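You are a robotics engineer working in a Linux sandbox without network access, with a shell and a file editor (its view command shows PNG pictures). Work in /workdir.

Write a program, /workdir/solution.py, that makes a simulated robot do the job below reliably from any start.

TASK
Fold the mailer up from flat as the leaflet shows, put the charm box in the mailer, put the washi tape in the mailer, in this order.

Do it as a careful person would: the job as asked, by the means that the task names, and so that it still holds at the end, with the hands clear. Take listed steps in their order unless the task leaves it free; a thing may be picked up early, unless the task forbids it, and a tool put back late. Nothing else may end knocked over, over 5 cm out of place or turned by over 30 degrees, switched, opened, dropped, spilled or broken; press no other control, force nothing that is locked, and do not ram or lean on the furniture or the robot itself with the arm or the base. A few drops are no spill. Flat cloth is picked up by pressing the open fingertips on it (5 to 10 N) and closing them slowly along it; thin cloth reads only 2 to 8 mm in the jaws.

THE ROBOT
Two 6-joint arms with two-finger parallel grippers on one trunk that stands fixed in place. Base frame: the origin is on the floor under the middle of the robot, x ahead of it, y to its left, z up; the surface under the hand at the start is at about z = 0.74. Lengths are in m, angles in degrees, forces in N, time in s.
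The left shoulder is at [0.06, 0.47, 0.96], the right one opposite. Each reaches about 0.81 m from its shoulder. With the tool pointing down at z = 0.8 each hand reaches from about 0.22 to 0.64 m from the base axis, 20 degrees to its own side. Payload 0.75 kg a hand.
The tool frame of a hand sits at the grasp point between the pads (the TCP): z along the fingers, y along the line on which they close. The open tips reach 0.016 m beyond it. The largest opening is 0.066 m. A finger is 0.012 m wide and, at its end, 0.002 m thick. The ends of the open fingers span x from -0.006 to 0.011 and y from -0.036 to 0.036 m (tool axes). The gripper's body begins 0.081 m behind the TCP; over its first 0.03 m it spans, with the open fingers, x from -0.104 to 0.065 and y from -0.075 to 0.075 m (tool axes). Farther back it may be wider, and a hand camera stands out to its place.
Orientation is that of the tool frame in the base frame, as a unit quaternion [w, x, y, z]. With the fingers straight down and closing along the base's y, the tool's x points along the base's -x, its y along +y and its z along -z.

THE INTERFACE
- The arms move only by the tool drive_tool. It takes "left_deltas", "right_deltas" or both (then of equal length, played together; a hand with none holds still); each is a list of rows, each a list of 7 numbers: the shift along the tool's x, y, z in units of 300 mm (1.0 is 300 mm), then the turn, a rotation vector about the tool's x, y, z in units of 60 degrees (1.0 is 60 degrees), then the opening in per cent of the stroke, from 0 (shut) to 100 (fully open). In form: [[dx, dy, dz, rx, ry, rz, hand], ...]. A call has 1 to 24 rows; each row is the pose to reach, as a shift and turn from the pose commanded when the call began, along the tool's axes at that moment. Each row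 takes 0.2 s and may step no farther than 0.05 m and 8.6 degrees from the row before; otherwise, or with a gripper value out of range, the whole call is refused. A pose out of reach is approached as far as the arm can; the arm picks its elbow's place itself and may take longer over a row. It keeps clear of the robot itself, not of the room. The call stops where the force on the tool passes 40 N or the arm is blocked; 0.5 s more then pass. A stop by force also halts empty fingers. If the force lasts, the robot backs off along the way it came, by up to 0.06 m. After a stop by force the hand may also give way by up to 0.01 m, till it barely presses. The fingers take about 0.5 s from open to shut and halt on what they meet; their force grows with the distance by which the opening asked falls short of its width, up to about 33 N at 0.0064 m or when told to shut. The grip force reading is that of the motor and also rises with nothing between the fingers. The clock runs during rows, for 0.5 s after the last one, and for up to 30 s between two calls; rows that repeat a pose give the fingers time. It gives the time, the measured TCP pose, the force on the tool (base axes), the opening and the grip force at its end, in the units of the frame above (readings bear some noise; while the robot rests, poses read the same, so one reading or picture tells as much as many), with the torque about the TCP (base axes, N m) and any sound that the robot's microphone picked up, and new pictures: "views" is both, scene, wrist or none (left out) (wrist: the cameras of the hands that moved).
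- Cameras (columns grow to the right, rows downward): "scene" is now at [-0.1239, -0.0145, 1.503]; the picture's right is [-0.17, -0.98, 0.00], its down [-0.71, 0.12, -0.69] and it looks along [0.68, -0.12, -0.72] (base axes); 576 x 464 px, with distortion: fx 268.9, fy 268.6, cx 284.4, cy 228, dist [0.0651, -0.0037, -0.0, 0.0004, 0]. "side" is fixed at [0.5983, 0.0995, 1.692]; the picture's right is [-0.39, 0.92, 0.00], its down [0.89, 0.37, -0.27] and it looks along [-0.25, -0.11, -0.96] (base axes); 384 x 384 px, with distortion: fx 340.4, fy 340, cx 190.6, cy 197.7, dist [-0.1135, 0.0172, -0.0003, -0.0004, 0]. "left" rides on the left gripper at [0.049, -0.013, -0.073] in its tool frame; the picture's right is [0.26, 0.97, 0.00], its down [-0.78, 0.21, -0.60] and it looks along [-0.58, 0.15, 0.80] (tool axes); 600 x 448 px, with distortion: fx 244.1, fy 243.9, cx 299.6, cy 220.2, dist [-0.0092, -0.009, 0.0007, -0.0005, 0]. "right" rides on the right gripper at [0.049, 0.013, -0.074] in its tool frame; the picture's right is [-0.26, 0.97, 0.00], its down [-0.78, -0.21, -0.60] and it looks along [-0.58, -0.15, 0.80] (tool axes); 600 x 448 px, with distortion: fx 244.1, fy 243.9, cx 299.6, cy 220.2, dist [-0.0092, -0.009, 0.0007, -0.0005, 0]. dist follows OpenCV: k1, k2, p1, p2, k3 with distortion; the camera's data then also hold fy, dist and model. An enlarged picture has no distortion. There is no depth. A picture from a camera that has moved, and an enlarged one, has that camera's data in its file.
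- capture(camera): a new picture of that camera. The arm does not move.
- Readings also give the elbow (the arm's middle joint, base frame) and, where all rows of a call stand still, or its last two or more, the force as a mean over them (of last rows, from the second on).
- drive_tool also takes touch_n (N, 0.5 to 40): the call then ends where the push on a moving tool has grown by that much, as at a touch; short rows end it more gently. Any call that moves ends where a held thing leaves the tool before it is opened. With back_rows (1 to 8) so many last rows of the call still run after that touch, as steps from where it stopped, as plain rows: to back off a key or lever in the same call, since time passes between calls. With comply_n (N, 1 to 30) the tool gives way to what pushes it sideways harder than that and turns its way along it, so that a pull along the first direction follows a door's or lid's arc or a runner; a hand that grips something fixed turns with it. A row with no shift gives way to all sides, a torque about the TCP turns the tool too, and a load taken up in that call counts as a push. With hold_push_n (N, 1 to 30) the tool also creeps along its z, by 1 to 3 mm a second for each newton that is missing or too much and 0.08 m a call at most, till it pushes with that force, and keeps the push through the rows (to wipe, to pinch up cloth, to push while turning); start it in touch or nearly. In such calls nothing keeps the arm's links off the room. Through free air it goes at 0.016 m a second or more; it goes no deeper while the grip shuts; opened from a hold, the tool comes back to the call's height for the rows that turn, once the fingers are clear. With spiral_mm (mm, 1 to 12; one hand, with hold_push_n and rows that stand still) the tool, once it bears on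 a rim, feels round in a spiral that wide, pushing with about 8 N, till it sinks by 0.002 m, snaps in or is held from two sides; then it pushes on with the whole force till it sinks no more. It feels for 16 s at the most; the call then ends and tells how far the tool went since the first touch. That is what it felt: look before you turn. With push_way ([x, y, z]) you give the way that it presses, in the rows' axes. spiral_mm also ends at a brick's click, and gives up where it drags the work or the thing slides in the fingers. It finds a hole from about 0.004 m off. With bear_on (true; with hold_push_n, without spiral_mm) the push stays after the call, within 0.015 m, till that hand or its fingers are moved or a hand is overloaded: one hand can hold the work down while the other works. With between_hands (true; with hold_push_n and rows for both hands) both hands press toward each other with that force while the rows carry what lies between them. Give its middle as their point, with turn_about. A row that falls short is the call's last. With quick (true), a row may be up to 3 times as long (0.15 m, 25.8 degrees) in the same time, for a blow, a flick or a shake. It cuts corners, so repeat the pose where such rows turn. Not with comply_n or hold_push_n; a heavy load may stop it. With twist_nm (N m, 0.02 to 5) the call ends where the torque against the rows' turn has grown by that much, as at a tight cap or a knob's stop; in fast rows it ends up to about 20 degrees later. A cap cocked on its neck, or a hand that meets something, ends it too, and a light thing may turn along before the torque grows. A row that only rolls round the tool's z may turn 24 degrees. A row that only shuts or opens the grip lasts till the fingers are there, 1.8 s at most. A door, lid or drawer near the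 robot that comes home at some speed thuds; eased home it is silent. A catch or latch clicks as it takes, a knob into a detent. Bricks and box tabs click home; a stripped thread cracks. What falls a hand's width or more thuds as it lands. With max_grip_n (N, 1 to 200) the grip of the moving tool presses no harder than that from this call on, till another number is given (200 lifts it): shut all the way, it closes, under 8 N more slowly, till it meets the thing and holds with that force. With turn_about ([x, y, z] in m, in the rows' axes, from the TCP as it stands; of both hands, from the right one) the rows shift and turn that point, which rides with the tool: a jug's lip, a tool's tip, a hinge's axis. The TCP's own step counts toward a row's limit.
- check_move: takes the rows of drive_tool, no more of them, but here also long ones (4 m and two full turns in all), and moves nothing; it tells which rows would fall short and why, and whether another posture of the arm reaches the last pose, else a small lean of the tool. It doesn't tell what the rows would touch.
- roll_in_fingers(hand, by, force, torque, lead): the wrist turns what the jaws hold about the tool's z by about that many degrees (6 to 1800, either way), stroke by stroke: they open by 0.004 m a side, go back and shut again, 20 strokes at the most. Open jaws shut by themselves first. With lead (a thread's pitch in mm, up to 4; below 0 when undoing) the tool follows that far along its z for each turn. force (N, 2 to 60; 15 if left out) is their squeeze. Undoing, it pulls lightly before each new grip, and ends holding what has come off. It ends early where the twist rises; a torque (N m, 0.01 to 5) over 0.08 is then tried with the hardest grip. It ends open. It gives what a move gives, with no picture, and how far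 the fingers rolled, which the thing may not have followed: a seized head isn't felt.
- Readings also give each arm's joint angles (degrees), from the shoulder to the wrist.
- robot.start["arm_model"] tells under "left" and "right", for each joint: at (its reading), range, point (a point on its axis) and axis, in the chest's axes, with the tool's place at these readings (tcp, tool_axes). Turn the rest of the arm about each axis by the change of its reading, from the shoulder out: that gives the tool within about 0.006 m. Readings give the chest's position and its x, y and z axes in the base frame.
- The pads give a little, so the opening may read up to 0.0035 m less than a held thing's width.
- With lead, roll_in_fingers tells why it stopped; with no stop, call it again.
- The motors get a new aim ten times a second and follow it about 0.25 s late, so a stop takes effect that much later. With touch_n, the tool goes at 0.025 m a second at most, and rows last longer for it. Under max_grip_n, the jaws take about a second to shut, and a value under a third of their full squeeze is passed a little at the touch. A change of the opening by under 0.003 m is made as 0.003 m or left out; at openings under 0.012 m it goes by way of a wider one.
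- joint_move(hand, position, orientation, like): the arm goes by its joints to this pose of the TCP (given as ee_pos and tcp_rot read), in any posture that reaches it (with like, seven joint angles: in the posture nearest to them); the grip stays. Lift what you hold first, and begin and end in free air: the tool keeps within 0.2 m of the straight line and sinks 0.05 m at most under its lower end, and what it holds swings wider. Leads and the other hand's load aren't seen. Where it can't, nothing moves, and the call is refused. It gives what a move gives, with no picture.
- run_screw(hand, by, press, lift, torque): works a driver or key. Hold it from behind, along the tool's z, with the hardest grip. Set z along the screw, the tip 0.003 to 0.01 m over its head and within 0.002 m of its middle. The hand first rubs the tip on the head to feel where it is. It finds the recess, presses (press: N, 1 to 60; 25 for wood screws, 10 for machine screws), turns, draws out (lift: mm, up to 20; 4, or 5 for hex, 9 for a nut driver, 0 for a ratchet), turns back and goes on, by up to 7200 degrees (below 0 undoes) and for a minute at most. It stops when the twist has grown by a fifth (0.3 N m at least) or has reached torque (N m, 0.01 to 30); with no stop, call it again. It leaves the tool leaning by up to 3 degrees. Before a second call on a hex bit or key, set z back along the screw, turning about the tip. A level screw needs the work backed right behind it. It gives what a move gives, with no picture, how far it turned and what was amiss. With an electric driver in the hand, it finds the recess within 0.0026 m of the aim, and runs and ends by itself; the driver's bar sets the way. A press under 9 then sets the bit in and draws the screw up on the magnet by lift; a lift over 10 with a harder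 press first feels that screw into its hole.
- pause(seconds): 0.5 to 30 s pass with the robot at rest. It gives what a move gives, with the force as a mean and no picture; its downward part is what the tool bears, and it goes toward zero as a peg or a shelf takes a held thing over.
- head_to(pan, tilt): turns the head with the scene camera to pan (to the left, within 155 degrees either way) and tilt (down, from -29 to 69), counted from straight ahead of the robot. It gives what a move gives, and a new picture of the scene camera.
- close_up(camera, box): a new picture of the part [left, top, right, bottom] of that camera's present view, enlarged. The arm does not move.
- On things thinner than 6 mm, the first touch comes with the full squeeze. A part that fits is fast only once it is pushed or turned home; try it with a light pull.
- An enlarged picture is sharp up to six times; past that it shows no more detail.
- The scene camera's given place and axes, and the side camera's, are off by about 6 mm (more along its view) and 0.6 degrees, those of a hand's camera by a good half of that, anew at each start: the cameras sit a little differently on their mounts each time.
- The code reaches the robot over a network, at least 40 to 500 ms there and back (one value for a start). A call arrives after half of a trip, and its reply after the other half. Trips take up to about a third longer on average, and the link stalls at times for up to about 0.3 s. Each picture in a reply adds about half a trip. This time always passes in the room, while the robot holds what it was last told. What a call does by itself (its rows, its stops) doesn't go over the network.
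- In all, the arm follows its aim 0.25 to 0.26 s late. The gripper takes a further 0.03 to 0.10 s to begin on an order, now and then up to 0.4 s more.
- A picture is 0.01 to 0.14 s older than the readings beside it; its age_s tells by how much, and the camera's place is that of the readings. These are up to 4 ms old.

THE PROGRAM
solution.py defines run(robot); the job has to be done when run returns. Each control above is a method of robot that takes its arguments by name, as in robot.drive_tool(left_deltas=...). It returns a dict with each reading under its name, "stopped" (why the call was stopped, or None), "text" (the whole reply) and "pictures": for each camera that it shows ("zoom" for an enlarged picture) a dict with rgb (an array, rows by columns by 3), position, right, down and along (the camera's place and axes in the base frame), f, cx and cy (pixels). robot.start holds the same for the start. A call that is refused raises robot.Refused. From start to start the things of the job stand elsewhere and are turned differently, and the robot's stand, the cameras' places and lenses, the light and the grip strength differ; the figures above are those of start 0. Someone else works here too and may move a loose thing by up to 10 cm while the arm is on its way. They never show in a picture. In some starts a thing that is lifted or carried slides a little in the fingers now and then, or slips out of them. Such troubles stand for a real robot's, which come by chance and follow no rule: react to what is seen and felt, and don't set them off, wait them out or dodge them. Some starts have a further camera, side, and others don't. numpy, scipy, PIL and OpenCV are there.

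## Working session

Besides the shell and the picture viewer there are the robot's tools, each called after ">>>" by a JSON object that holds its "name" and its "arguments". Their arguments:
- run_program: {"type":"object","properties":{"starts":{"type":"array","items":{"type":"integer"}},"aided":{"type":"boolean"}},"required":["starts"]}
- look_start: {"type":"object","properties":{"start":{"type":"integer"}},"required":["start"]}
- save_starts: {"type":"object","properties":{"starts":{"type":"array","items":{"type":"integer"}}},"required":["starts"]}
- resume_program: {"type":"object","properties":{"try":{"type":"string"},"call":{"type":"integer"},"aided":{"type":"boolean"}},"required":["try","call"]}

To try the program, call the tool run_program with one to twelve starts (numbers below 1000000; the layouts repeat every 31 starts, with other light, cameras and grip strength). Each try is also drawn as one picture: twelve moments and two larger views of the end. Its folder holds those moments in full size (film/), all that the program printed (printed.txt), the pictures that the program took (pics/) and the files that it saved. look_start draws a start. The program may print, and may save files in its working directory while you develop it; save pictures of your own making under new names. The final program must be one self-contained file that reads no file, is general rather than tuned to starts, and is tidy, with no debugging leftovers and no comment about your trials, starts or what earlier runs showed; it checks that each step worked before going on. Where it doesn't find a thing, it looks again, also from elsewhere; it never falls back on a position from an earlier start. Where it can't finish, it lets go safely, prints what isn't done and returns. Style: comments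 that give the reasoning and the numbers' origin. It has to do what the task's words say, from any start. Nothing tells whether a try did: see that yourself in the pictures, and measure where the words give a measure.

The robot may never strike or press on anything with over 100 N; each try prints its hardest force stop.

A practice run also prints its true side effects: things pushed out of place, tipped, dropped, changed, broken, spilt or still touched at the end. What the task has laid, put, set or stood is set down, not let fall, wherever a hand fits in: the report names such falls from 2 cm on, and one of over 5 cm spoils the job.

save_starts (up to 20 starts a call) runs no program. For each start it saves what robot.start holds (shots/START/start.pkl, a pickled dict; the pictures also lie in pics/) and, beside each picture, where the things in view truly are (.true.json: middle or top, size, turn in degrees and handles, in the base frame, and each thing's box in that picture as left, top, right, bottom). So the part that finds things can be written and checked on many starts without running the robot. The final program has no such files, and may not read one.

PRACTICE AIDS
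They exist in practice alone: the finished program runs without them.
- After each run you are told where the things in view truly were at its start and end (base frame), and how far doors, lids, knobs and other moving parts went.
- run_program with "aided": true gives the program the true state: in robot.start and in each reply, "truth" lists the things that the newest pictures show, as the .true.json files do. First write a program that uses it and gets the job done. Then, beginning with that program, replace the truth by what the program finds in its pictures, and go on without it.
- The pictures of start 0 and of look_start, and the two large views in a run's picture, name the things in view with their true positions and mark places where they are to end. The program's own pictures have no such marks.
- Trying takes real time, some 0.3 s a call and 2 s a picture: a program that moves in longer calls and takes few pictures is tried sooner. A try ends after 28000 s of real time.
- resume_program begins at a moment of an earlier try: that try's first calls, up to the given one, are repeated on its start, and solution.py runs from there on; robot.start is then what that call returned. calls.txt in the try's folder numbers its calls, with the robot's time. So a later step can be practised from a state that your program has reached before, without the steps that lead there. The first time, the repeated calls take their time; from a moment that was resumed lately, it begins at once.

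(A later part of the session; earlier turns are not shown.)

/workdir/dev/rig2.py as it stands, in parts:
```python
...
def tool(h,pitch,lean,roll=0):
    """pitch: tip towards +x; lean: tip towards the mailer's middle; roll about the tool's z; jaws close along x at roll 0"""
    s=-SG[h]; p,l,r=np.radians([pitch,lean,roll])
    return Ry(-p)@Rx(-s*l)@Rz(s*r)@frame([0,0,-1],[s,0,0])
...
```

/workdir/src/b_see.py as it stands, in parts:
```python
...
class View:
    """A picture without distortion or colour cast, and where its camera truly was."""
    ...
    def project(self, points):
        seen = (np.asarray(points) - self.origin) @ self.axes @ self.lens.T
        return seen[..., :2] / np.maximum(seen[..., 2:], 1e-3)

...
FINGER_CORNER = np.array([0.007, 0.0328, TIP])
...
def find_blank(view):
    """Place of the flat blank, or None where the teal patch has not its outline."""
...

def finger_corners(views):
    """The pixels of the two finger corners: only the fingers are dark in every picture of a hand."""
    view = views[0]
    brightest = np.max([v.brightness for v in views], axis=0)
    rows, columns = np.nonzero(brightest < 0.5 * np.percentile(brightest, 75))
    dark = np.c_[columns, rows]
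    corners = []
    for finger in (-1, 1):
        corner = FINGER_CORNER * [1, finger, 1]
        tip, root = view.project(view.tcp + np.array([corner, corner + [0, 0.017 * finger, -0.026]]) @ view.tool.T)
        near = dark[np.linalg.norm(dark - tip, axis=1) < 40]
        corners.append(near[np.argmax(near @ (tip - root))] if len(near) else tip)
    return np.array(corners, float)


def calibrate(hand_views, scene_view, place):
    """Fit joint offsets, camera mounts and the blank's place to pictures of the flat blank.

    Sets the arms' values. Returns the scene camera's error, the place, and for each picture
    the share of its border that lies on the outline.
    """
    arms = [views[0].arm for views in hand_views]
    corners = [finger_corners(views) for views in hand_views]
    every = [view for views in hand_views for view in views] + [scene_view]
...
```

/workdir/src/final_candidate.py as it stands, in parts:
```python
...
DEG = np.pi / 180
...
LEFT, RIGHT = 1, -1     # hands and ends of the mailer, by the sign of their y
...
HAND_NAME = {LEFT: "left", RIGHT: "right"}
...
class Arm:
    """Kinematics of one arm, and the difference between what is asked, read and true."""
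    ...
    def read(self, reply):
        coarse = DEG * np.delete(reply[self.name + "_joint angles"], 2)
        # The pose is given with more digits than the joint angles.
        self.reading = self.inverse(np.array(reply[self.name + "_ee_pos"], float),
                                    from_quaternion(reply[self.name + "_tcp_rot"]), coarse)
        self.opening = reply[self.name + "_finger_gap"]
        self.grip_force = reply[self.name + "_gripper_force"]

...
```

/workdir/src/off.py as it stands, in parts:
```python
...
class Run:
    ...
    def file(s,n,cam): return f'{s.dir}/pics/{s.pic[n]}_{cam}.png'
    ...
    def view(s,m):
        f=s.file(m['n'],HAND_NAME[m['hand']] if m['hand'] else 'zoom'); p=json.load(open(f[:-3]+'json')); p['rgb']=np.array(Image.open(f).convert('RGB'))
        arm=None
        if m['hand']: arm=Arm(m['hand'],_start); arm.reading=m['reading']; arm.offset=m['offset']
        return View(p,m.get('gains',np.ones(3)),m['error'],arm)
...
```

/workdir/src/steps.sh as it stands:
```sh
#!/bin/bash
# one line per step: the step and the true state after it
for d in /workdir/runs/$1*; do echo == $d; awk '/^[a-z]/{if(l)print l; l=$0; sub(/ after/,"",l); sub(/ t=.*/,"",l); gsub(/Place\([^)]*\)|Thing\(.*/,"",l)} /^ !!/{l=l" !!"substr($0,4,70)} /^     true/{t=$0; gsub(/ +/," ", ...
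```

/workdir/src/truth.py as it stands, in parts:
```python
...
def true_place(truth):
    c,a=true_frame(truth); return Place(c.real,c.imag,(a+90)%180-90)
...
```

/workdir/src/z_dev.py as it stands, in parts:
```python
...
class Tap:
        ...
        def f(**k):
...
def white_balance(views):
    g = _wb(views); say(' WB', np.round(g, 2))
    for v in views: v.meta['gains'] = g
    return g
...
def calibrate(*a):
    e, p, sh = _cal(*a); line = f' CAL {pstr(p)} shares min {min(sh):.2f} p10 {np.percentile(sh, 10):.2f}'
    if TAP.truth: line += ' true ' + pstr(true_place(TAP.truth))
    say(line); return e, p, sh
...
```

```bash
cd /workdir/runs; ls 085_start826004 085_start826004/pics | head -120; cat 086_start826004/log.txt | head -90
```

```text
085_start826004:
calls.txt
film
film.png
pics
printed.txt
solution.py

085_start826004/pics:
000_left.json
000_left.png
000_right.json
000_right.png
000_scene.json
000_scene.png
000_side.json
000_side.png
001_scene.json
001_scene.png
003_zoom.json
003_zoom.png
004_zoom.json
004_zoom.png
005_left.json
005_left.png
005_right.json
005_right.png
006_left.json
006_left.png
006_right.json
006_right.png
008_left.json
008_left.png
008_right.json
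008_right.png
009_left.json
009_left.png
009_right.json
009_right.png
011_left.json
011_left.png
011_right.json
011_right.png
012_left.json
012_left.png
012_right.json
012_right.png
014_left.json
014_left.png
014_right.json
014_right.png
015_left.json
015_left.png
015_right.json
015_right.png
017_left.json
017_left.png
017_right.json
017_right.png
018_left.json
018_left.png
018_right.json
018_right.png
019_left.json
019_left.png
019_right.json
019_right.png
021_left.json
021_left.png
021_right.json
021_right.png
024_zoom.json
024_zoom.png
025_zoom.json
025_zoom.png
027_zoom.json
027_zoom.png
028_zoom.json
028_zoom.png
029_zoom.json
029_zoom.png
031_zoom.json
031_zoom.png
032_zoom.json
032_zoom.png
033_zoom.json
033_zoom.png
035_left.json
035_left.png
037_left.json
037_left.png
048_zoom.json
048_zoom.png
049_zoom.json
049_zoom.png
052_zoom.json
052_zoom.png
053_zoom.json
053_zoom.png
054_left.json
054_left.png
054_right.json
054_right.png
055_zoom.json
055_zoom.png
058_zoom.json
058_zoom.png
065_left.json
065_left.png
065_right.json
065_right.png
066_zoom.json
066_zoom.png
069_zoom.json
069_zoom.png
080_left.json
080_left.png
080_right.json
080_right.png
082_zoom.json
  #2 t=3 4r L(400 250 270) e(-0 0 -0) g66.0/0.0 F6 R(399 -251 268) e(-1 -1 -2) g66.0/0.0 F6 
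 WB [1.01 1.01 0.98]
  #5 t=5 8r L(389 250 157) e(-1 0 -3) g66.0/0.1 F2 R(378 -80 96) e(-2 -0 -4) g66.0/0.1 F3 
  #6 t=8 13r L(382 160 100) e(2 0 0) g66.0/0.0 F5 R(369 -170 101) e(-0 0 1) g66.0/0.0 F6 
  #7 t=12 13r L(368 249 101) e(-1 -1 1) g66.0/0.2 F5 R(423 -60 90) e(4 0 0) g66.0/0.0 F7 
  #8 t=14 7r L(420 140 87) e(1 0 -3) g66.0/0.0 F5 R(368 -181 91) e(-1 -1 1) g66.0/0.1 F6 
  #9 t=16 8r L(370 261 91) e(0 1 1) g66.0/0.1 F6 R(471 -100 101) e(1 0 1) g66.0/0.1 F6 
  #10 t=20 18r L(468 178 100) e(-2 -2 0) g66.0/0.0 F7 R(480 -169 88) e(-0 1 -2) g66.0/0.0 F7 
  #11 t=24 18r L(480 250 90) e(0 0 0) g66.0/0.1 F7 R(498 -89 102) e(-1 1 2) g66.0/0.0 F9 
  #12 t=27 7r L(499 169 101) e(-0 -1 1) g66.0/0.1 F9 R(440 -160 178) e(1 0 -2) g66.0/0.0 F8 
  #13 t=28 5r L(442 241 180) e(3 1 0) g66.0/0.0 F7 R(438 -57 91) e(-2 3 1) g66.0/0.0 F7 
  #14 t=31 8r L(437 138 90) e(-3 -2 0) g66.0/0.1 F7 R(379 -163 100) e(-1 -3 0) g66.0/0.1 F6 
  #15 t=33 8r L(378 241 101) e(-1 1 1) g66.0/0.1 F7 R(401 -91 121) e(1 -1 1) g66.0/0.0 F8 
  #16 t=37 16r L(401 172 119) e(1 2 -1) g66.0/0.1 F6 R(389 -169 160) e(-0 1 0) g66.0/0.1 F6 
 WB [0.95 1.02 1.03]
 WB [0.97 1.01 1.02]
 CAL (436.5 64.5 9.6) shares min 0.42 p10 0.69 true (436.8 64.6 10.1)
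  #17 t=45 15r L(398 251 270) e(-2 1 -0) g66.0/0.1 F6 R(400 -250 271) e(0 -0 1) g66.0/0.0 F3 
 WB [1.01 1.01 0.98]
  #20 t=47 8r L(390 248 158) e(0 -2 -2) g66.0/0.1 F3 R(378 -82 97) e(-1 -2 -3) g66.0/0.0 F2 
  #21 t=51 13r L(380 159 100) e(1 -1 0) g66.0/0.0 F6 R(369 -170 101) e(-0 -0 1) g66.0/0.0 F5 
  #22 t=54 13r L(369 249 102) e(-0 -1 2) g66.0/0.2 F6 R(422 -59 90) e(2 1 0) g66.0/0.1 F6 
  #23 t=56 7r L(420 140 88) e(0 -0 -2) g66.0/0.0 F5 R(372 -182 90) e(2 -2 0) g66.0/0.1 F6 
  #24 t=58 8r L(371 261 91) e(1 1 1) g66.0/0.0 F7 R(470 -99 101) e(1 1 1) g66.0/0.1 F7 
  #25 t=63 18r L(469 180 101) e(-1 -0 1) g66.0/0.0 F6 R(477 -170 89) e(-2 -0 -1) g66.0/0.0 F5 
  #26 t=67 18r L(480 250 89) e(0 -0 -1) g66.0/0.0 F7 R(499 -87 101) e(-0 3 1) g66.0/0.1 F7 
  #27 t=69 7r L(500 169 101) e(0 -1 1) g66.0/0.0 F9 R(439 -160 178) e(-1 0 -2) g66.0/0.0 F8 
  #28 t=71 5r L(440 242 179) e(0 2 -1) g66.0/0.0 F7 R(438 -60 92) e(-2 0 2) g66.0/0.0 F8 
  #29 t=73 8r L(440 138 90) e(0 -2 -0) g66.0/0.1 F6 R(380 -163 101) e(1 -3 1) g66.0/0.1 F6 
  #30 t=75 8r L(379 240 101) e(-1 0 1) g66.0/0.1 F6 R(400 -90 120) e(1 0 0) g66.0/0.0 F8 
  #31 t=79 16r L(401 172 120) e(2 2 -0) g66.0/0.0 F7 R(389 -168 159) e(-0 2 -1) g66.0/0.0 F6 
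 WB [0.95 1.02 1.03]
 WB [0.97 1.01 1.02]
 CAL (438.8 61.0 9.6) shares min 0.99 p10 0.99 true (436.8 64.6 10.1)
  #32 t=86 15r L(-8 193 271) e(-1 0 1) g66.0/0.1 F6 R(-90 -300 271) e(-0 -0 1) g66.0/0.0 F2  0 0 | 0 nan 0 0 | 0 0 0 0 rim 0/0 @437,65,10 
 find #33 charm box (313.0 334.6 -47.9) edge=False true (306 335 753) yaw -137.0 tilt 0
 find #34 charm box (312.0 333.3 -46.9) edge=False true (306 335 753) yaw -137.0 tilt 0
  #35 t=87 1r L(-8 195 271) e(-1 2 1) g66.0/0.1 F6 R(-90 -300 272) e(-0 -0 2) g66.0/0.1 F3  0 0 | 0 nan 0 0 | 0 0 0 0 rim 0/0 @437,65,10 
 find #36 washi tape (309.6 -370.7 -80.5) edge=False true (309 -369 750) yaw 48.0 tilt 0
 find #37 washi tape (308.6 -371.1 -87.1) edge=False true (309 -369 750) yaw 48.0 tilt 0
make_room [] after #38 t=87.1
  #39 t=88 1r L(-8 194 271) e(-1 2 1) g66.0/0.0 F1 R(-88 -302 274) e(3 -2 4) g66.0/0.2 F4  0 0 | 0 nan 0 0 | 0 0 0 0 rim 0/0 @437,65,10 
 find #40 charm box (313.0 334.6 -47.9) edge=False true (306 335 753) yaw -137.0 tilt 0
 find #41 charm box (312.0 333.3 -46.9) edge=False true (306 335 753) yaw -137.0 tilt 0
carry [Thing(kind=Kind(name='charm box', width=0.05, thickness=0.026, is_round=False, coloured=0.012, tint=(0.14, 0.04)), place=Place(x=np.float64(0.3120037142821868), y=np.float64(0.33326564074629483), yaw=-46.90985931710274), on_edge=False), Place(x=np.float64(0.3120000000000001), y=np.float64(0.3880000000000009), yaw=0.0)] after #42 t=88.3
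  #43 t=91 8r L(-79 287 129) e(1 -3 -1) g66.0/0.1 F5  0 0 | 0 nan 0 0 | 0 0 0 0 rim 0/0 @437,65,10 
  #44 t=92 3r L(-81 290 83) e(-1 0 -2) g66.0/0.0 F3  0 0 | 0 nan 0 0 | 0 0 0 0 rim 0/0 @437,65,10 
 find #44 charm box (311.8 330.9 -47.9) edge=False true (306 335 753) yaw -137.0 tilt 0
  #45 t=94 3r L(-80 288 40) e(0 0 -1) g66.0/0.1 F2  0 0 | 0 nan 0 0 | 0 0 0 0 rim 0/0 @437,65,10 
 find #45 charm box (313.3 330.8 -46.9) edge=False true (306 335 753) yaw -137.0 tilt 0
  #46 t=95 3r L(-80 287 5) e(0 -0 -1) g66.0/0.1 F2  0 0 | 0 nan 0 0 | 0 0 0 0 rim 0/0 @437,65,10 
  #47 t=98 7r L(-82 287 4) e(-2 0 -2) g49.0/10.5 F5  0 0 | 0 nan 0 0 | 0 0 0 0 rim 0/0 @437,65,10 
  #48 t=99 2r L(-82 287 18) e(-1 -0 -0) g49.0/9.8 F4  0 0 | 0 nan 0 0 | 0 0 0 0 rim 0/0 @437,65,10 
  #49 t=100 3r L(-71 341 17) e(-0 -2 -1) g49.0/9.6 F4  nan 0 | 0 0 0 0 | 0 0 0 0 rim 0/0 @437,65,10 
  #50 t=102 4r L(-73 343 4) e(-3 -1 -1) g49.0/10.0 F10  nan 0 | 0 0 0 0 | 0 0 0 0 rim 0/0 @437,65,10 
  #51 t=103 4r L(-73 343 4) e(-3 -0 -2) g61.0/0.0 F4  nan 0 | 0 0 0 0 | 0 0 0 0 rim 0/0 @437,65,10 
  #52 t=105 7r L(-70 342 120) e(1 -1 -0) g61.0/0.1 F4  nan 0 | 0 0 0 0 | 0 0 0 0 rim 0/0 @437,65,10 
  #53 t=107 8r L(-6 192 269) e(1 -1 -1) g64.0/0.0 F6 R(-88 -301 275) e(2 -1 5) g66.0/0.1 F4  0 0 | 0 nan 0 0 | 0 0 0 0 rim 0/0 @437,65,10 
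 find #54 charm box (309.2 388.7 -47.9) edge=False true (302 390 753) yaw -136.0 tilt 0
 find #55 charm box (308.1 388.2 -47.9) edge=False true (302 390 753) yaw -136.0 tilt 0
  #56 t=108 1r L(-4 191 270) e(2 -2 -0) g64.0/0.2 F1 R(-89 -301 274) e(1 -1 4) g66.0/0.0 F1  0 0 | 0 nan 0 0 | 0 0 0 0 rim 0/0 @437,65,10 
 find #57 washi tape (309.6 -370.7 -80.5) edge=False true (309 -369 750) yaw 48.0 tilt 0
 find #58 washi tape (308.7 -371.5 -79.5) edge=False true (309 -369 750) yaw 48.0 tilt 0
  #59 t=113 19r L(-1 201 135) e(-1 1 -5) g64.0/0.0 F5 R(-6 -197 128) e(-6 3 -12) g66.0/0.0 F5  nan 0 | 0 0 0 0 | 0 0 0 0 rim 0/0 @437,65,10 
 LOOK #60 (438.8 61.0 9.6) wrong 0.004 cpu 1.0 err(2.0 -3.7 -0.5)
     est     0    0 |   0   -0    1    1 |   0    0    0    0
     true  nan    0 |   0    0    0    0 |   0    0    0    0
drag [Place(x=0.397, y=0.012, yaw=6), 0] after #60 t=113.0
  #61 t=116 6r L(1 152 102) e(1 2 2) g0.0/25.5 F6 R(-3 -149 96) e(-3 1 -4) g0.0/25.1 F7  0 0 | 0 0 0 0 | 0 0 0 0 rim 0/0 @437,65,10 
 conf #62 (438.8 61.0 9.6) wrong 0.004 cpu 0.0 err(2.0 -3.6 -0.5)
  #63 t=117 3r L(-2 150 21) e(-2 -0 1) g0.0/25.2 F3 R(-5 -147 17) e(-5 3 -3) g0.0/25.7 F2  0 0 | 0 0 0 0 | 0 0 0 0 rim 0/0 @437,65,10 
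  #64 t=118 2r L(-4 150 6) e(-4 0 0) g0.0/24.7 F4 R(-5 -147 6) e(-5 3 1) g0.0/25.6 F11  0 0 | -0 0 0 0 | -0 -0 0 0 rim 0/0 @437,66,10 
  #65 t=119 2r L(-3 150 5) e(-3 -0 -0) g0.0/24.7 F8 R(-4 -146 6) e(-4 4 1) g0.0/25.4 F16  0 0 | -0 0 0 0 | -0 -0 0 0 rim 0/0 @438,66,10 
  #66 t=121 8r L(-38 110 6) e(6 6 0) g0.0/25.3 F10 R(-67 -196 7) e(-2 -0 1) g0.0/25.3 F7  nan 0 | 0 0 0 0 | -0 -0 0 0 rim 0/0 @405,21,7 
  #67 t=123 5r L(-39 108 103) e(1 -0 3) g0.0/25.1 F4 R(-59 -191 99) e(-0 0 -1) g0.0/26.2 F3  nan 0 | 0 0 0 0 | -0 -0 0 0 rim 0/0 @404,20,8 
  #68 t=125 7r L(-1 198 141) e(-1 -2 1) g66.0/0.0 F5 R(-3 -199 139) e(-3 1 -1) g65.9/0.0 F7  nan 0 | 0 0 0 0 | -0 -0 0 0 rim 0/0 @404,20,8 
 LOOK #69 (405.4 16.0 7.0) wrong 0.004 cpu 1.0 err(1.7 -3.7 -0.7)
     est     0    0 |  -1   -1    0    1 |   0    0    0    0
     true  nan    0 |   0    0    0    0 |  -0   -0    0    0
lift_ear [1, 0] after #69 t=124.9
  #70 t=130 16r L(93 149 114) e(0 1 -1) g56.0/0.1 F8 R(93 -51 110) e(0 -1 -0) g0.0/26.1 F9  0 0 | 0 0 0 0 | -0 -0 0 0 rim 0/0 @404,20,8 
 conf #71 (405.4 16.0 7.0) wrong 0.004 cpu 0.0 err(1.8 -3.6 -0.6)
  #72 t=133 11r L(93 148 5) e(0 0 1) g56.0/0.1 F2 R(94 -49 4) e(1 1 1) g0.0/25.8 F20  -0 0 | 0 0 0 0 | 0 0 0 0 rim 0/0 @404,20,8 
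  #73 t=134 5r L(94 139 5) e(1 -1 0) g56.7/1.7 F13 R(94 -49 4) e(1 1 1) g0.0/25.5 F21  0 0 | 0 0 0 0 | 0 0 0 0 rim 0/0 @404,20,8 
  #74 t=135 1r L(94 138 5) e(1 -2 1) g57.5/4.8 F15 R(94 -49 4) e(1 1 1) g0.0/25.8 F20  0 0 | 0 0 0 0 | 0 0 0 0 rim 0/0 @404,20,8 
  #75 t=139 16r L(95 117 54) e(2 -6 6) g56.3/1.4 F4 R(94 -50 4) e(1 0 1) g0.0/25.8 F21  0 0 | 51 0 0 0 | 0 0 0 0 rim 0/0 @404,20,7 
  #76 t=141 7r L(95 151 124) e(2 1 -0) g56.0/0.0 F2 R(94 -50 4) e(1 0 1) g0.0/26.0 F21  0 0 | 21 0 0 0 | 0 0 0 0 rim 0/0 @404,20,7 
  #77 t=143 8r R(93 -50 118) e(0 0 -2) g0.0/25.6 F1  -0 0 | 21 0 0 0 | -0 0 0 0 rim 0/0 @405,21,7 
  #78 t=147 18r L(-0 200 141) e(-0 -0 1) g65.0/0.0 F6 R(1 -200 140) e(1 -0 -0) g66.0/0.0 F6  nan 0 | 21 0 0 0 | -0 0 0 0 rim 0/0 @405,21,7 
 LOOK #79 (406.4 18.0 6.7) wrong 0.004 cpu 2.3 err(1.7 -3.3 -0.4)
```

```bash
cd /workdir/runs/085_start826004/pics; cat 004_zoom.json; cat 003_zoom.json; cat 024_zoom.json; python3 - <<'P'
from PIL import Image
ims=[Image.open(f).convert('RGB') for f in ('003_zoom.png','024_zoom.png')]
print([i.size for i in ims])
W=Image.new('RGB',(ims[0].width,ims[0].height*2))
W.paste(ims[0],(0,0)); W.paste(ims[1],(0,ims[0].height))
W.save('/workdir/cmp_826004.png')
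P
```

```text
{"position": [-0.1317, -0.0002, 1.4906], "right": [-0.0015, -1.0, 0.0], "down": [-0.8201, 0.0012, -0.5722], "along": [0.5722, -0.0009, -0.8201], "f": 779.6, "cx": 347.2, "cy": 240.1, "age_s": 0.039}{"position": [-0.1317, -0.0002, 1.4906], "right": [-0.0015, -1.0, 0.0], "down": [-0.8201, 0.0012, -0.5722], "along": [0.5722, -0.0009, -0.8201], "f": 459.6, "cx": 289.7, "cy": 232.2, "age_s": 0.043}{"position": [-0.1317, -0.0002, 1.4906], "right": [-0.0015, -1.0, 0.0], "down": [-0.8201, 0.0012, -0.5722], "along": [0.5722, -0.0009, -0.8201], "f": 451.2, "cx": 286.1, "cy": 233.1, "age_s": 0.041}[(576, 461), (576, 461)]
```

View /workdir/cmp_826004.png

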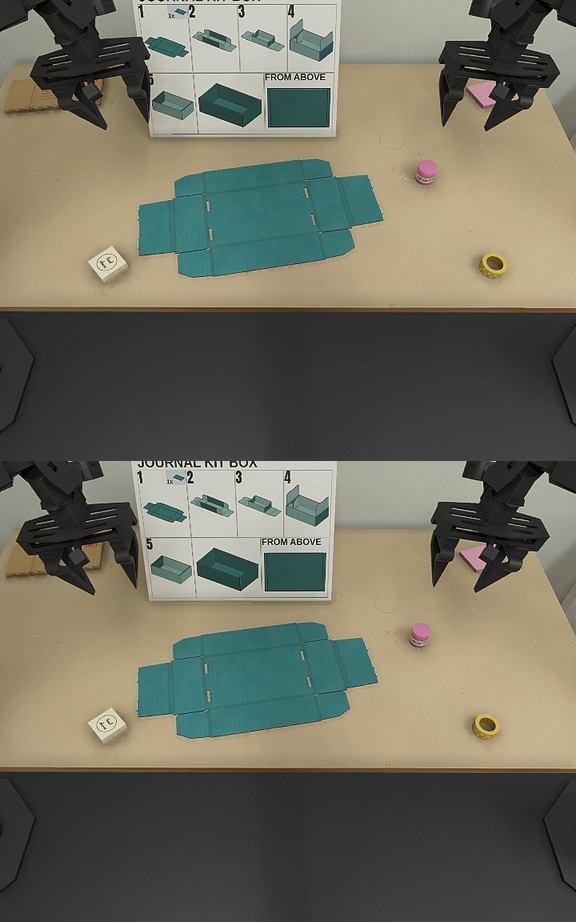

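```bash
cd /workdir/src; cat off.py z_cal.py raw.py pics.py; ls /workdir/ana; ls /workdir/runs/086_start826004/pics | head -70 | tr '\n' ' '
```

```text
import pickle,glob,sys,time,os,json
exec(''.join(open('/workdir/src/'+f).read() for f in 'a_core.py b_see.py c_model.py d_things.py e_eyes.py f_fold.py g_pack.py h_job.py truth.py'.split()))
np.set_printoptions(precision=4,suppress=True,linewidth=200)
from PIL import Image
_start=pickle.load(open('/workdir/shots/2/start.pkl','rb'))
class Run:
    def __init__(s,name):
        s.dir=glob.glob(f'/workdir/runs/{name}*')[0] if not os.path.isdir(f'/workdir/runs/{name}') else f'/workdir/runs/{name}'
        s.__dict__.update(pickle.load(open(s.dir+'/dev.pkl','rb')))
        pre=sorted({f.split('_')[0] for f in os.listdir(s.dir+'/pics')},key=int)
        ns=[n for n,name,k,r in s.calls if name in('head_to','close_up','capture') or k.get('views','none')!='none']
        s.pic=dict(zip(ns[::-1],pre[::-1]))
    def file(s,n,cam): return f'{s.dir}/pics/{s.pic[n]}_{cam}.png'
    def files(s,*ns): return [f for n in ns if n in s.pic for f in sorted(glob.glob(f'{s.dir}/pics/{s.pic[n]}_*.png'))]
    def view(s,m):
        f=s.file(m['n'],HAND_NAME[m['hand']] if m['hand'] else 'zoom'); p=json.load(open(f[:-3]+'json')); p['rgb']=np.array(Image.open(f).convert('RGB'))
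        arm=None
        if m['hand']: arm=Arm(m['hand'],_start); arm.reading=m['reading']; arm.offset=m['offset']
        return View(p,m.get('gains',np.ones(3)),m['error'],arm)
def unplain(m): return Mailer(Place(*m[0]),dict(m[1]))
import pickle
class Tap:
    def __init__(s,robot): s.r=robot; s.start=robot.start; s.Refused=robot.Refused; s.log=[('start',{},robot.start)]
    def __getattr__(s,name):
        def f(**k):
            r=getattr(s.r,name)(**k); s.log.append((name,k,r)); return r
        return f
def run(robot):
    t=Tap(robot)
    try:
        j=Job(t); j.raise_hands(); view,place=j.see_blank(); print(place)
        j.zoom((.2,.7),(.2,.55)); j.zoom((.2,.7),(-.55,-.2))
        j.survey(SURVEY,place)
        low=[(x+.02,y-.01,.05,jw,l*.8,p*.5) for x,y,z,jw,l,p in SURVEY[::-1]]
        j.survey(low[::1][1:9],place)
        j.raise_hands(); view,place=j.see_blank(); print(place)
    finally: pickle.dump(t.log,open('log.pkl','wb'))
# usage: raw.py RUN a b
exec(open('/workdir/src/off.py').read())
R=Run(sys.argv[1])
for n,name,k,r in R.calls:
    if int(sys.argv[2])<=n<=int(sys.argv[3]) and name=='drive_tool':
        print(n,*[f"{h[0]} F{r[h+'_force']} T{r[h+'_torque']} q{np.round(np.delete(r[h+'_joint angles'],2)).astype(int).tolist()}" for h in('left','right') if h+'_deltas' in k])
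# usage: pics.py cols scale RUN:n,n ...
exec(open('/workdir/src/off.py').read())
fs=[]
for a in sys.argv[3:]:
    r,ns=a.split(':'); fs+=Run(r).files(*map(int,ns.split(',')))
os.system(f'rm -f /tmp/m.png; python3 /workdir/dev/mont.py /tmp/m.png {sys.argv[1]} {sys.argv[2]} '+' '.join(fs))
cast.py
sheet.png
sheet.py
tails.py
wb.py
000_left.json 000_left.png 000_right.json 000_right.png 000_scene.json 000_scene.png 000_side.json 000_side.png 001_scene.json 001_scene.png 003_zoom.json 003_zoom.png 004_zoom.json 004_zoom.png 005_left.json 005_left.png 005_right.json 005_right.png 006_left.json 006_left.png 006_right.json 006_right.png 008_left.json 008_left.png 008_right.json 008_right.png 009_left.json 009_left.png 009_right.json 009_right.png 011_left.json 011_left.png 011_right.json 011_right.png 012_left.json 012_left.png 012_right.json 012_right.png 014_left.json 014_left.png 014_right.json 014_right.png 015_left.json 015_left.png 015_right.json 015_right.png 017_left.json 017_left.png 017_right.json 017_right.png 018_left.json 018_left.png 018_right.json 018_right.png 019_left.json 019_left.png 019_right.json 019_right.png 021_left.json 021_left.png 021_right.json 021_right.png 024_zoom.json 024_zoom.png 025_zoom.json 025_zoom.png 026_left.json 026_left.png 026_right.json 026_right.png 
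```

```bash
cd /workdir/src; cat > calo.py <<'P'
exec(open('/workdir/src/off.py').read())
def load(f):
    p=json.load(open(f[:-3]+'json')); p['rgb']=np.array(Image.open(f).convert('RGB')); return p
def surveys(R):
    """each: (zoom call n, [12 wrist calls])"""
    out=[]; cur=[]; zoom=None
    for n,name,k,r in R.calls:
        if name=='close_up':
            if len(cur)==12: out.append((zoom,cur))
            cur=[]; zoom=n
        elif name=='drive_tool' and k.get('views')=='wrist' and 'left_deltas' in k and 'right_deltas' in k: cur.append((n,r))
    if len(cur)==12: out.append((zoom,cur))
    return out
def build(R,zoom,cur):
    arms={h:Arm(h,_start) for h in (LEFT,RIGHT)}
    hv=[]
    for h in (LEFT,RIGHT):
        vs=[]
        for n,r in cur:
            arms[h].read(r); vs.append(View(load(R.file(n,HAND_NAME[h])),np.ones(3),np.zeros(6),arms[h]))
        white_balance(vs); hv.append(vs)
    ov=View(load(R.file(zoom-1,'zoom')),np.ones(3),np.zeros(6)); g=white_balance([ov])
    sv=View(load(R.file(zoom,'zoom')),g,np.zeros(6))
    return arms,hv,sv,find_blank(sv)
P
cat > /tmp/t.py <<'P'
exec(open('/workdir/src/calo.py').read())
R=Run('086')
for z,cur in surveys(R):
    arms,hv,sv,pl=build(R,z,cur); t=time.time()
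    e,p,sh=calibrate(hv,sv,pl)
    print(pl,p,time.time()-t); print(np.round(sh,2)); 
    for a in arms.values(): print(a.offset/DEG,a.mount[:3]*1000,a.mount[3:]/DEG)
    print(e[:3]*1000,e[3:]/DEG)
    print([finger_corners(v) for v in hv])
P
python3 /tmp/t.py
```

```text
Place(x=np.float64(0.4395629624970266), y=np.float64(0.06007771064867993), yaw=np.float64(9.909013883732541)) Place(x=np.float64(0.4364900855114608), y=np.float64(0.06454797430292109), yaw=np.float64(9.622448088993593)) 4.111266613006592
[0.84 0.67 0.77 0.42 0.97 0.87 0.74 0.66 0.95 0.83 0.72 0.87 1.   1.   0.98 1.   0.98 1.   1.   1.   1.   1.   1.   1.   1.  ]
[ 0.5897  2.42   -2.0119  0.4967 -0.9964 -0.2098] [ 4.1118  1.6701 -3.8377] [ 0.8181 -0.8038 -0.9233]
[ 0.0435  0.122  -0.2866 -0.7964  1.0087 -0.8322] [-3.7185  0.5004  3.1698] [-0.1461  0.4473  0.1263]
[12.0649  4.6621 -9.0679] [ 0.1404  0.4115 -0.1143]
[array([[225., 156.],
       [334., 199.]]), array([[214., 191.],
       [379., 148.]])]
Place(x=np.float64(0.4395874416252942), y=np.float64(0.060050044526346165), yaw=np.float64(9.908991737109645)) Place(x=np.float64(0.43882883750867274), y=np.float64(0.061004099900803965), yaw=np.float64(9.584266683084184)) 2.729640483856201
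[1.   0.99 0.99 1.   1.   1.   1.   1.   1.   1.   1.   1.   1.   1.   0.99 1.   0.99 1.   1.   1.   1.   1.   1.   1.   1.  ]
[ 0.5004  0.3647 -0.5367  0.3542 -1.7513  0.8467] [-2.1068 -4.1918  6.356 ] [-0.2557  0.1375 -0.1373]
[-0.3425  0.1775 -0.2479 -0.8893  1.0662 -1.0407] [-3.2824  0.0592  2.5864] [-0.2421  0.2817  0.1187]
[13.8421  3.0927 -9.3235] [ 0.0733  0.3786 -0.2157]
[array([[225., 156.],
       [394., 198.]]), array([[214., 191.],
       [379., 148.]])]
```

```bash
cd /workdir/src; cat > /tmp/t.py <<'P'
exec(open('/workdir/src/calo.py').read())
R=Run('086')
ims=[]
for z,cur in surveys(R):
    arms,hv,sv,pl=build(R,z,cur)
    views=hv[0]; view=views[0]
    br=np.max([v.brightness for v in views],axis=0); th=0.5*np.percentile(br,75); print(th)
    im=np.dstack([br]*3).clip(0,255).astype(np.uint8).copy()
    im[br<th,0]=160
    for finger in (-1,1):
        corner = FINGER_CORNER * [1, finger, 1]
        tip, root = view.project(view.tcp + np.array([corner, corner + [0, 0.017 * finger, -0.026]]) @ view.tool.T)
        print(tip,root)
        cv2.circle(im,tuple(tip.astype(int).tolist()),2,(0,255,0),-1); cv2.circle(im,tuple(tip.astype(int).tolist()),40,(0,255,0),1)
    ims.append(im)
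Image.fromarray(np.hstack(ims)).save('/tmp/m.png')
P
python3 /tmp/t.py
```

```text
118.973145
[217.7943 156.915 ] [133.3358 177.458 ]
[374.831  194.9628] [437.6769 243.9422]
121.23043
[216.8625 157.3737] [132.5342 177.9542]
[373.5794 194.9631] [436.0984 243.5983]
```

View /tmp/m.png

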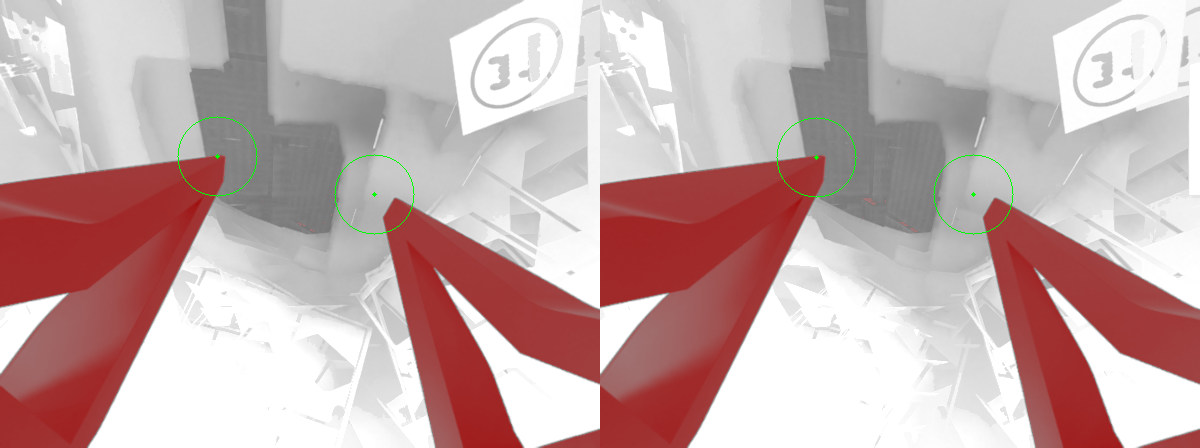

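```bash
cd /workdir/src; python3 - <<'P'
import re
s=open('b_see.py').read()
old=s[s.index('def finger_corners'):s.index('def calibrate')]
new='''def finger_corners(views):
    """The pixels of the two finger corners: only the fingers are dark and colourless in every picture of a hand."""
    view = views[0]
    brightest = np.max([v.brightness for v in views], axis=0)
    always_card = np.min([v.teal for v in views], axis=0) > 0.25
    dark = (brightest < 0.5 * np.percentile(brightest, 75)) & ~always_card
    _, labels, stats, _ = cv2.connectedComponentsWithStats(dark.astype(np.uint8))
    rows, columns = np.nonzero(dark & (stats[labels, cv2.CC_STAT_AREA] > 2000))     # a finger covers far more
    fingers = np.c_[columns, rows]
    corners = []
    for finger in (-1, 1):
        corner = FINGER_CORNER * [1, finger, 1]
        tip, root = view.project(view.tcp + np.array([corner, corner + [0, 0.017 * finger, -0.026]]) @ view.tool.T)
        near = fingers[np.linalg.norm(fingers - tip, axis=1) < 40]
        corners.append(near[np.argmax(near @ (tip - root))] if len(near) else tip)
    return np.array(corners, float)


'''
open('/tmp/old_fc.py','w').write(old.replace('def finger_corners','def old_corners'))
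open('b_see.py','w').write(s.replace(old,new))
P
cat > /tmp/t.py <<'P'
exec(open('/workdir/src/calo.py').read())
exec(open('/tmp/old_fc.py').read())
from multiprocessing import Pool
def one(d):
    out=[]
    try:
        R=Run(os.path.basename(d))
        for z,cur in surveys(R):
            arms,hv,sv,pl=build(R,z,cur)
            o=np.array([old_corners(v) for v in hv]); nw=np.array([finger_corners(v) for v in hv])
            e,p,sh=calibrate(hv,sv,pl)
            res=[v[0].project(v[0].tcp+FINGER_CORNER*[[1,-1,1],[1,1,1]]@v[0].tool.T)-c for v,c in zip(hv,nw)]
            tr=[r for n,r in cur if r.get('truth')]
            err=''
            try:
                tp=true_place(tr[-1]['truth']); err=f'err {1000*(p.x-tp.x):.1f} {1000*(p.y-tp.y):.1f} {p.yaw-tp.yaw:.1f}'
            except Exception: pass
            out.append(f'{os.path.basename(d)} diff {np.abs(o-nw).max():.0f} res {np.abs(res).max():.1f} min {min(sh):.2f} p10 {np.percentile(sh,10):.2f} {err}')
    except Exception as ex: out.append(f'{os.path.basename(d)} !! {type(ex).__name__} {ex}'[:100])
    return out
ds=[os.path.dirname(f) for f in sorted(glob.glob('/workdir/runs/*/dev.pkl'))]
ds=[d for d in ds if int(os.path.basename(d)[:3])>=55]
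print(len(ds),os.cpu_count())
with Pool(4) as P:
    for o in P.imap(one,ds):
        for l in o: print(l,flush=True)
P
OMP_NUM_THREADS=1 OPENBLAS_NUM_THREADS=1 timeout 560 python3 /tmp/t.py
```

```text
59 2
055_start1 diff 0 res 2.9 min 0.99 p10 1.00 err -5.6 -1.8 -0.5
055_start2 diff 0 res 4.1 min 0.99 p10 1.00 err 3.0 -6.5 -1.0
055_start7 diff 1 res 3.6 min 1.00 p10 1.00 err -5.1 -1.6 -0.0
056_start2 diff 0 res 4.0 min 0.99 p10 1.00 err 2.5 -6.1 -1.0
056_start7 diff 1 res 3.4 min 0.99 p10 1.00 err -5.1 -1.4 -0.0
057_start2 diff 0 res 4.0 min 0.99 p10 1.00 err 2.5 -6.4 -1.1
057_start7 diff 1 res 3.5 min 0.99 p10 1.00 err -5.1 -1.5 -0.0
058_start0 diff 1 res 4.6 min 0.98 p10 0.99 err 0.0 -2.9 -0.1
058_start1 diff 0 res 3.3 min 0.99 p10 1.00 err -6.0 -1.7 -0.6
058_start5 diff 0 res 4.1 min 0.99 p10 1.00 err 1.3 -4.9 -0.5
058_start9 diff 3 res 2.7 min 0.99 p10 0.99 err 4.3 -6.3 -0.7
067_start2 diff 0 res 4.8 min 0.99 p10 1.00 err 2.9 -6.8 -1.1
067_start3 diff 3 res 3.2 min 0.99 p10 1.00 err 12.1 2.7 0.3
067_start4 diff 3 res 3.9 min 0.99 p10 0.99 err 1.7 -5.3 -0.4
067_start6 diff 1 res 2.1 min 0.99 p10 0.99 err -1.1 4.0 0.5
067_start7 diff 1 res 3.5 min 0.99 p10 1.00 err -4.6 -1.4 0.0
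067_start8 diff 2 res 4.4 min 1.00 p10 1.00 err -1.1 3.3 0.6
068_start10 diff 38 res 3.2 min 0.99 p10 0.99 err 1.3 -3.4 -0.4
068_start11 diff 3 res 3.0 min 0.99 p10 0.99 err -4.2 -1.9 -0.1
068_start12 diff 0 res 4.7 min 0.97 p10 1.00 err -0.7 2.7 0.5
068_start13 diff 2 res 4.8 min 0.99 p10 1.00 err 2.4 4.2 0.3
068_start14 diff 0 res 4.0 min 0.99 p10 1.00 err 2.0 -4.0 -0.7
068_start7 diff 1 res 3.4 min 0.99 p10 1.00 err -5.1 -1.5 -0.0
070_start15 diff 1 res 4.7 min 0.99 p10 1.00 err 1.2 -3.1 -0.3
070_start16 diff 25 res 3.8 min 0.99 p10 1.00 err 1.3 1.9 0.3
070_start17 diff 0 res 5.6 min 0.99 p10 1.00 err -1.0 -3.2 0.0
070_start18 diff 2 res 3.3 min 0.99 p10 1.00 err -2.6 -1.0 -0.1
070_start19 diff 0 res 4.4 min 0.99 p10 1.00 err -1.6 2.4 0.4
070_start5 diff 1 res 4.2 min 0.99 p10 1.00 err 1.1 -4.9 -0.5
074_start1244 diff 1 res 4.3 min 0.99 p10 1.00 err 1.5 -5.0 -0.4
074_start1556 diff 2 res 2.0 min 0.99 p10 1.00 err -0.7 3.3 0.5
074_start1868 diff 1 res 2.9 min 0.95 p10 1.00 err -0.5 3.1 0.6
074_start2179 diff 38 res 3.2 min 0.98 p10 0.99 err 4.2 -6.2 -0.7
074_start2490 diff 49 res 3.6 min 0.99 p10 1.00 err 2.4 -2.3 -0.4
074_start310 diff 1 res 2.2 min 0.99 p10 0.99 err 2.0 -3.5 -0.3
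074_start621 diff 0 res 3.0 min 0.99 p10 1.00 err -5.1 -1.4 -0.4
074_start933 diff 32 res 4.9 min 0.99 p10 1.00 err 12.2 3.8 0.3
075_start2803 diff 4 res 4.4 min 0.99 p10 1.00 err 1.8 3.4 0.2
075_start3114 diff 0 res 4.5 min 0.99 p10 1.00 err 1.8 -1.6 -0.6
075_start3427 diff 3 res 3.8 min 0.98 p10 1.00 err 0.7 -3.9 -0.3
075_start3739 diff 0 res 3.7 min 0.99 p10 1.00 err -0.7 2.8 0.4
084_start500001 diff 30 res 4.3 min 0.99 p10 1.00 err 3.0 -5.0 -1.0
084_start500190 diff 1 res 2.7 min 0.99 p10 1.00 err 2.7 -6.2 -0.6
084_start500225 diff 1 res 3.2 min 0.99 p10 1.00 err 2.8 -4.1 -0.7
084_start600022 diff 1 res 6.2 min 0.99 p10 0.99 err -0.5 -4.4 -0.1
084_start600026 diff 0 res 3.9 min 0.99 p10 1.00 err 3.1 10.3 1.2
084_start600051 diff 46 res 3.0 min 0.99 p10 1.00 err 2.1 -4.7 -0.5
084_start600051 diff 0 res 2.5 min 0.99 p10 1.00 err 1.7 -4.3 -0.5
084_start600053 diff 1 res 5.9 min 0.99 p10 1.00 err -0.0 -5.0 -0.1
084_start600067 diff 22 res 2.8 min 0.99 p10 1.00 err 1.1 -2.4 -0.2
086_start826004 diff 59 res 5.4 min 0.98 p10 1.00 err 1.8 -3.8 -0.5
086_start826004 diff 2 res 6.2 min 0.99 p10 0.99 err 2.0 -3.6 -0.5
```

```bash
cd /workdir/runs; cat ../src/retries.sh; for d in 067* 068* 070* 074* 075* 084* 086*; do echo "$d $(grep -a ' CAL' $d/log.txt | sed 's/.*shares//; s/true.*//' | tr '\n' ' ') $(grep -aE '^(lift_ear|crank_wall|fold_wall|tuck_ear|lift_side|roll_side|lock_side|flatten)' $d/log.txt | awk '{print $1}' | sort | uniq -c | awk '{printf "%s=%s ", $2, $1}')"; done
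```

```text
#!/bin/bash
# steps that were retried or stopped
/workdir/src/steps.sh $1 | awk '/^==/{print;next}{if($0~/, [1-9]\]/ && $1!="drag" && $1!="tuck_ear" || $0~/!!/ || $1=="lock_side_wall" || $0~/tuck_ear \[-?1, -?1, [1-9]/ || $0~/^drag \[, [2-9]/)print}' | cut -c1-120
067_start2  min 0.99 p10 1.00   crank_wall=2 flatten_ear=2 fold_wall=3 lift_ear=2 lift_side_wall=3 roll_side_wall=2 tuck_ear=4 
067_start3  min 0.99 p10 1.00   crank_wall=2 flatten_ear=2 fold_wall=2 lift_ear=2 lift_side_wall=2 roll_side_wall=2 tuck_ear=4 
067_start4  min 0.99 p10 1.00   crank_wall=2 flatten_ear=2 fold_wall=2 lift_ear=2 lift_side_wall=2 roll_side_wall=2 tuck_ear=4 
067_start6  min 0.99 p10 0.99   crank_wall=2 flatten_ear=2 fold_wall=2 lift_ear=2 lift_side_wall=2 roll_side_wall=2 tuck_ear=4 
067_start7  min 0.99 p10 1.00   crank_wall=7 flatten_ear=2 fold_wall=2 lift_ear=2 lift_side_wall=2 roll_side_wall=2 tuck_ear=4 
067_start8  min 1.00 p10 1.00   crank_wall=2 flatten_ear=2 fold_wall=2 lift_ear=2 lift_side_wall=2 roll_side_wall=2 tuck_ear=4 
068_start10  min 0.62 p10 0.88   crank_wall=2 flatten_ear=5 fold_wall=3 lift_ear=3 lift_side_wall=6 roll_side_wall=2 tuck_ear=4 
068_start11  min 0.99 p10 1.00   crank_wall=2 flatten_ear=3 fold_wall=3 lift_ear=3 lift_side_wall=9 roll_side_wall=2 tuck_ear=4 
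068_start12  min 0.97 p10 1.00   crank_wall=2 flatten_ear=4 fold_wall=2 lift_ear=2 lift_side_wall=2 roll_side_wall=2 tuck_ear=4 
068_start13  min 1.00 p10 1.00   crank_wall=2 flatten_ear=2 fold_wall=2 lift_ear=2 lift_side_wall=4 roll_side_wall=2 tuck_ear=4 
068_start14  min 0.99 p10 1.00   crank_wall=2 flatten_ear=2 fold_wall=2 lift_ear=3 lift_side_wall=7 roll_side_wall=2 tuck_ear=4 
068_start7  min 0.99 p10 1.00   crank_wall=2 flatten_ear=2 fold_wall=2 lift_ear=2 lift_side_wall=3 roll_side_wall=2 tuck_ear=4 
070_start15  min 0.99 p10 1.00   crank_wall=2 flatten_ear=2 fold_wall=2 lift_ear=4 lift_side_wall=2 roll_side_wall=2 tuck_ear=4 
070_start16  min 0.97 p10 1.00   crank_wall=2 flatten_ear=2 fold_wall=2 lift_ear=3 lift_side_wall=2 roll_side_wall=2 tuck_ear=4 
070_start17  min 0.99 p10 1.00   crank_wall=2 flatten_ear=2 fold_wall=2 lift_ear=2 lift_side_wall=2 roll_side_wall=2 tuck_ear=4 
070_start18  min 0.98 p10 1.00   crank_wall=2 flatten_ear=2 fold_wall=2 lift_ear=2 lift_side_wall=2 roll_side_wall=2 tuck_ear=4 
070_start19  min 0.99 p10 1.00   crank_wall=2 flatten_ear=3 fold_wall=2 lift_ear=2 lift_side_wall=2 roll_side_wall=2 tuck_ear=4 
070_start5  min 0.99 p10 1.00   crank_wall=2 flatten_ear=2 fold_wall=3 lift_ear=2 lift_side_wall=2 roll_side_wall=2 tuck_ear=4 
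074_start1244  min 0.98 p10 1.00   crank_wall=2 flatten_ear=3 fold_wall=3 lift_ear=2 lift_side_wall=2 roll_side_wall=2 tuck_ear=4 
074_start1556  min 0.99 p10 1.00   crank_wall=2 flatten_ear=2 fold_wall=2 lift_ear=2 lift_side_wall=2 roll_side_wall=2 tuck_ear=4 
074_start1868  min 0.96 p10 1.00   crank_wall=2 flatten_ear=3 fold_wall=2 lift_ear=2 lift_side_wall=2 roll_side_wall=2 tuck_ear=4 
074_start2179  min 0.74 p10 0.81   crank_wall=2 flatten_ear=3 fold_wall=3 lift_ear=3 lift_side_wall=2 roll_side_wall=2 tuck_ear=4 
074_start2490  min 0.35 p10 0.75   crank_wall=2 flatten_ear=2 fold_wall=2 lift_ear=2 lift_side_wall=2 roll_side_wall=2 tuck_ear=4 
074_start310  min 0.98 p10 0.99   crank_wall=2 flatten_ear=2 fold_wall=2 lift_ear=2 lift_side_wall=2 roll_side_wall=2 tuck_ear=4 
074_start621  min 0.99 p10 1.00   crank_wall=2 flatten_ear=2 fold_wall=2 lift_ear=2 lift_side_wall=2 roll_side_wall=2 tuck_ear=4 
074_start933  min 0.99 p10 1.00   crank_wall=2 flatten_ear=2 fold_wall=2 lift_ear=2 lift_side_wall=2 roll_side_wall=2 tuck_ear=4 
075_start2803  min 0.99 p10 1.00   crank_wall=2 flatten_ear=2 fold_wall=2 lift_ear=2 lift_side_wall=2 roll_side_wall=2 tuck_ear=4 
075_start3114  min 1.00 p10 1.00   crank_wall=2 flatten_ear=2 fold_wall=3 lift_ear=2 lift_side_wall=2 roll_side_wall=2 tuck_ear=4 
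075_start3427  min 0.99 p10 1.00   crank_wall=2 flatten_ear=2 fold_wall=2 lift_ear=2 lift_side_wall=2 roll_side_wall=2 tuck_ear=4 
075_start3739  min 1.00 p10 1.00   crank_wall=2 flatten_ear=2 fold_wall=2 lift_ear=2 lift_side_wall=2 roll_side_wall=2 tuck_ear=4 
084_start500001  min 0.77 p10 0.95   crank_wall=2 flatten_ear=3 fold_wall=2 lift_ear=2 lift_side_wall=2 roll_side_wall=2 tuck_ear=4 
084_start500190  min 0.99 p10 1.00   crank_wall=2 flatten_ear=2 fold_wall=2 lift_ear=2 lift_side_wall=2 roll_side_wall=2 tuck_ear=4 
084_start500225  min 0.99 p10 1.00   crank_wall=2 flatten_ear=2 fold_wall=2 lift_ear=2 lift_side_wall=2 roll_side_wall=4 tuck_ear=4 
084_start600022  min 0.99 p10 0.99   crank_wall=2 flatten_ear=2 fold_wall=2 lift_ear=2 lift_side_wall=2 roll_side_wall=2 tuck_ear=4 
084_start600026  min 0.99 p10 1.00   crank_wall=2 flatten_ear=4 fold_wall=2 lift_ear=3 lift_side_wall=2 roll_side_wall=2 tuck_ear=4 
084_start600051  min 0.27 p10 0.65   min 0.99 p10 1.00   crank_wall=2 flatten_ear=2 fold_wall=2 lift_ear=2 lift_side_wall=2 roll_side_wall=2 tuck_ear=4 
084_start600053  min 0.99 p10 1.00   crank_wall=2 flatten_ear=2 fold_wall=2 lift_ear=2 lift_side_wall=2 roll_side_wall=2 tuck_ear=4 
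084_start600067  min 0.73 p10 0.97   crank_wall=2 flatten_ear=2 fold_wall=3 lift_ear=2 lift_side_wall=2 roll_side_wall=2 tuck_ear=4 
086_start826004  min 0.42 p10 0.69   min 0.99 p10 0.99   crank_wall=1 lift_ear=1 
```

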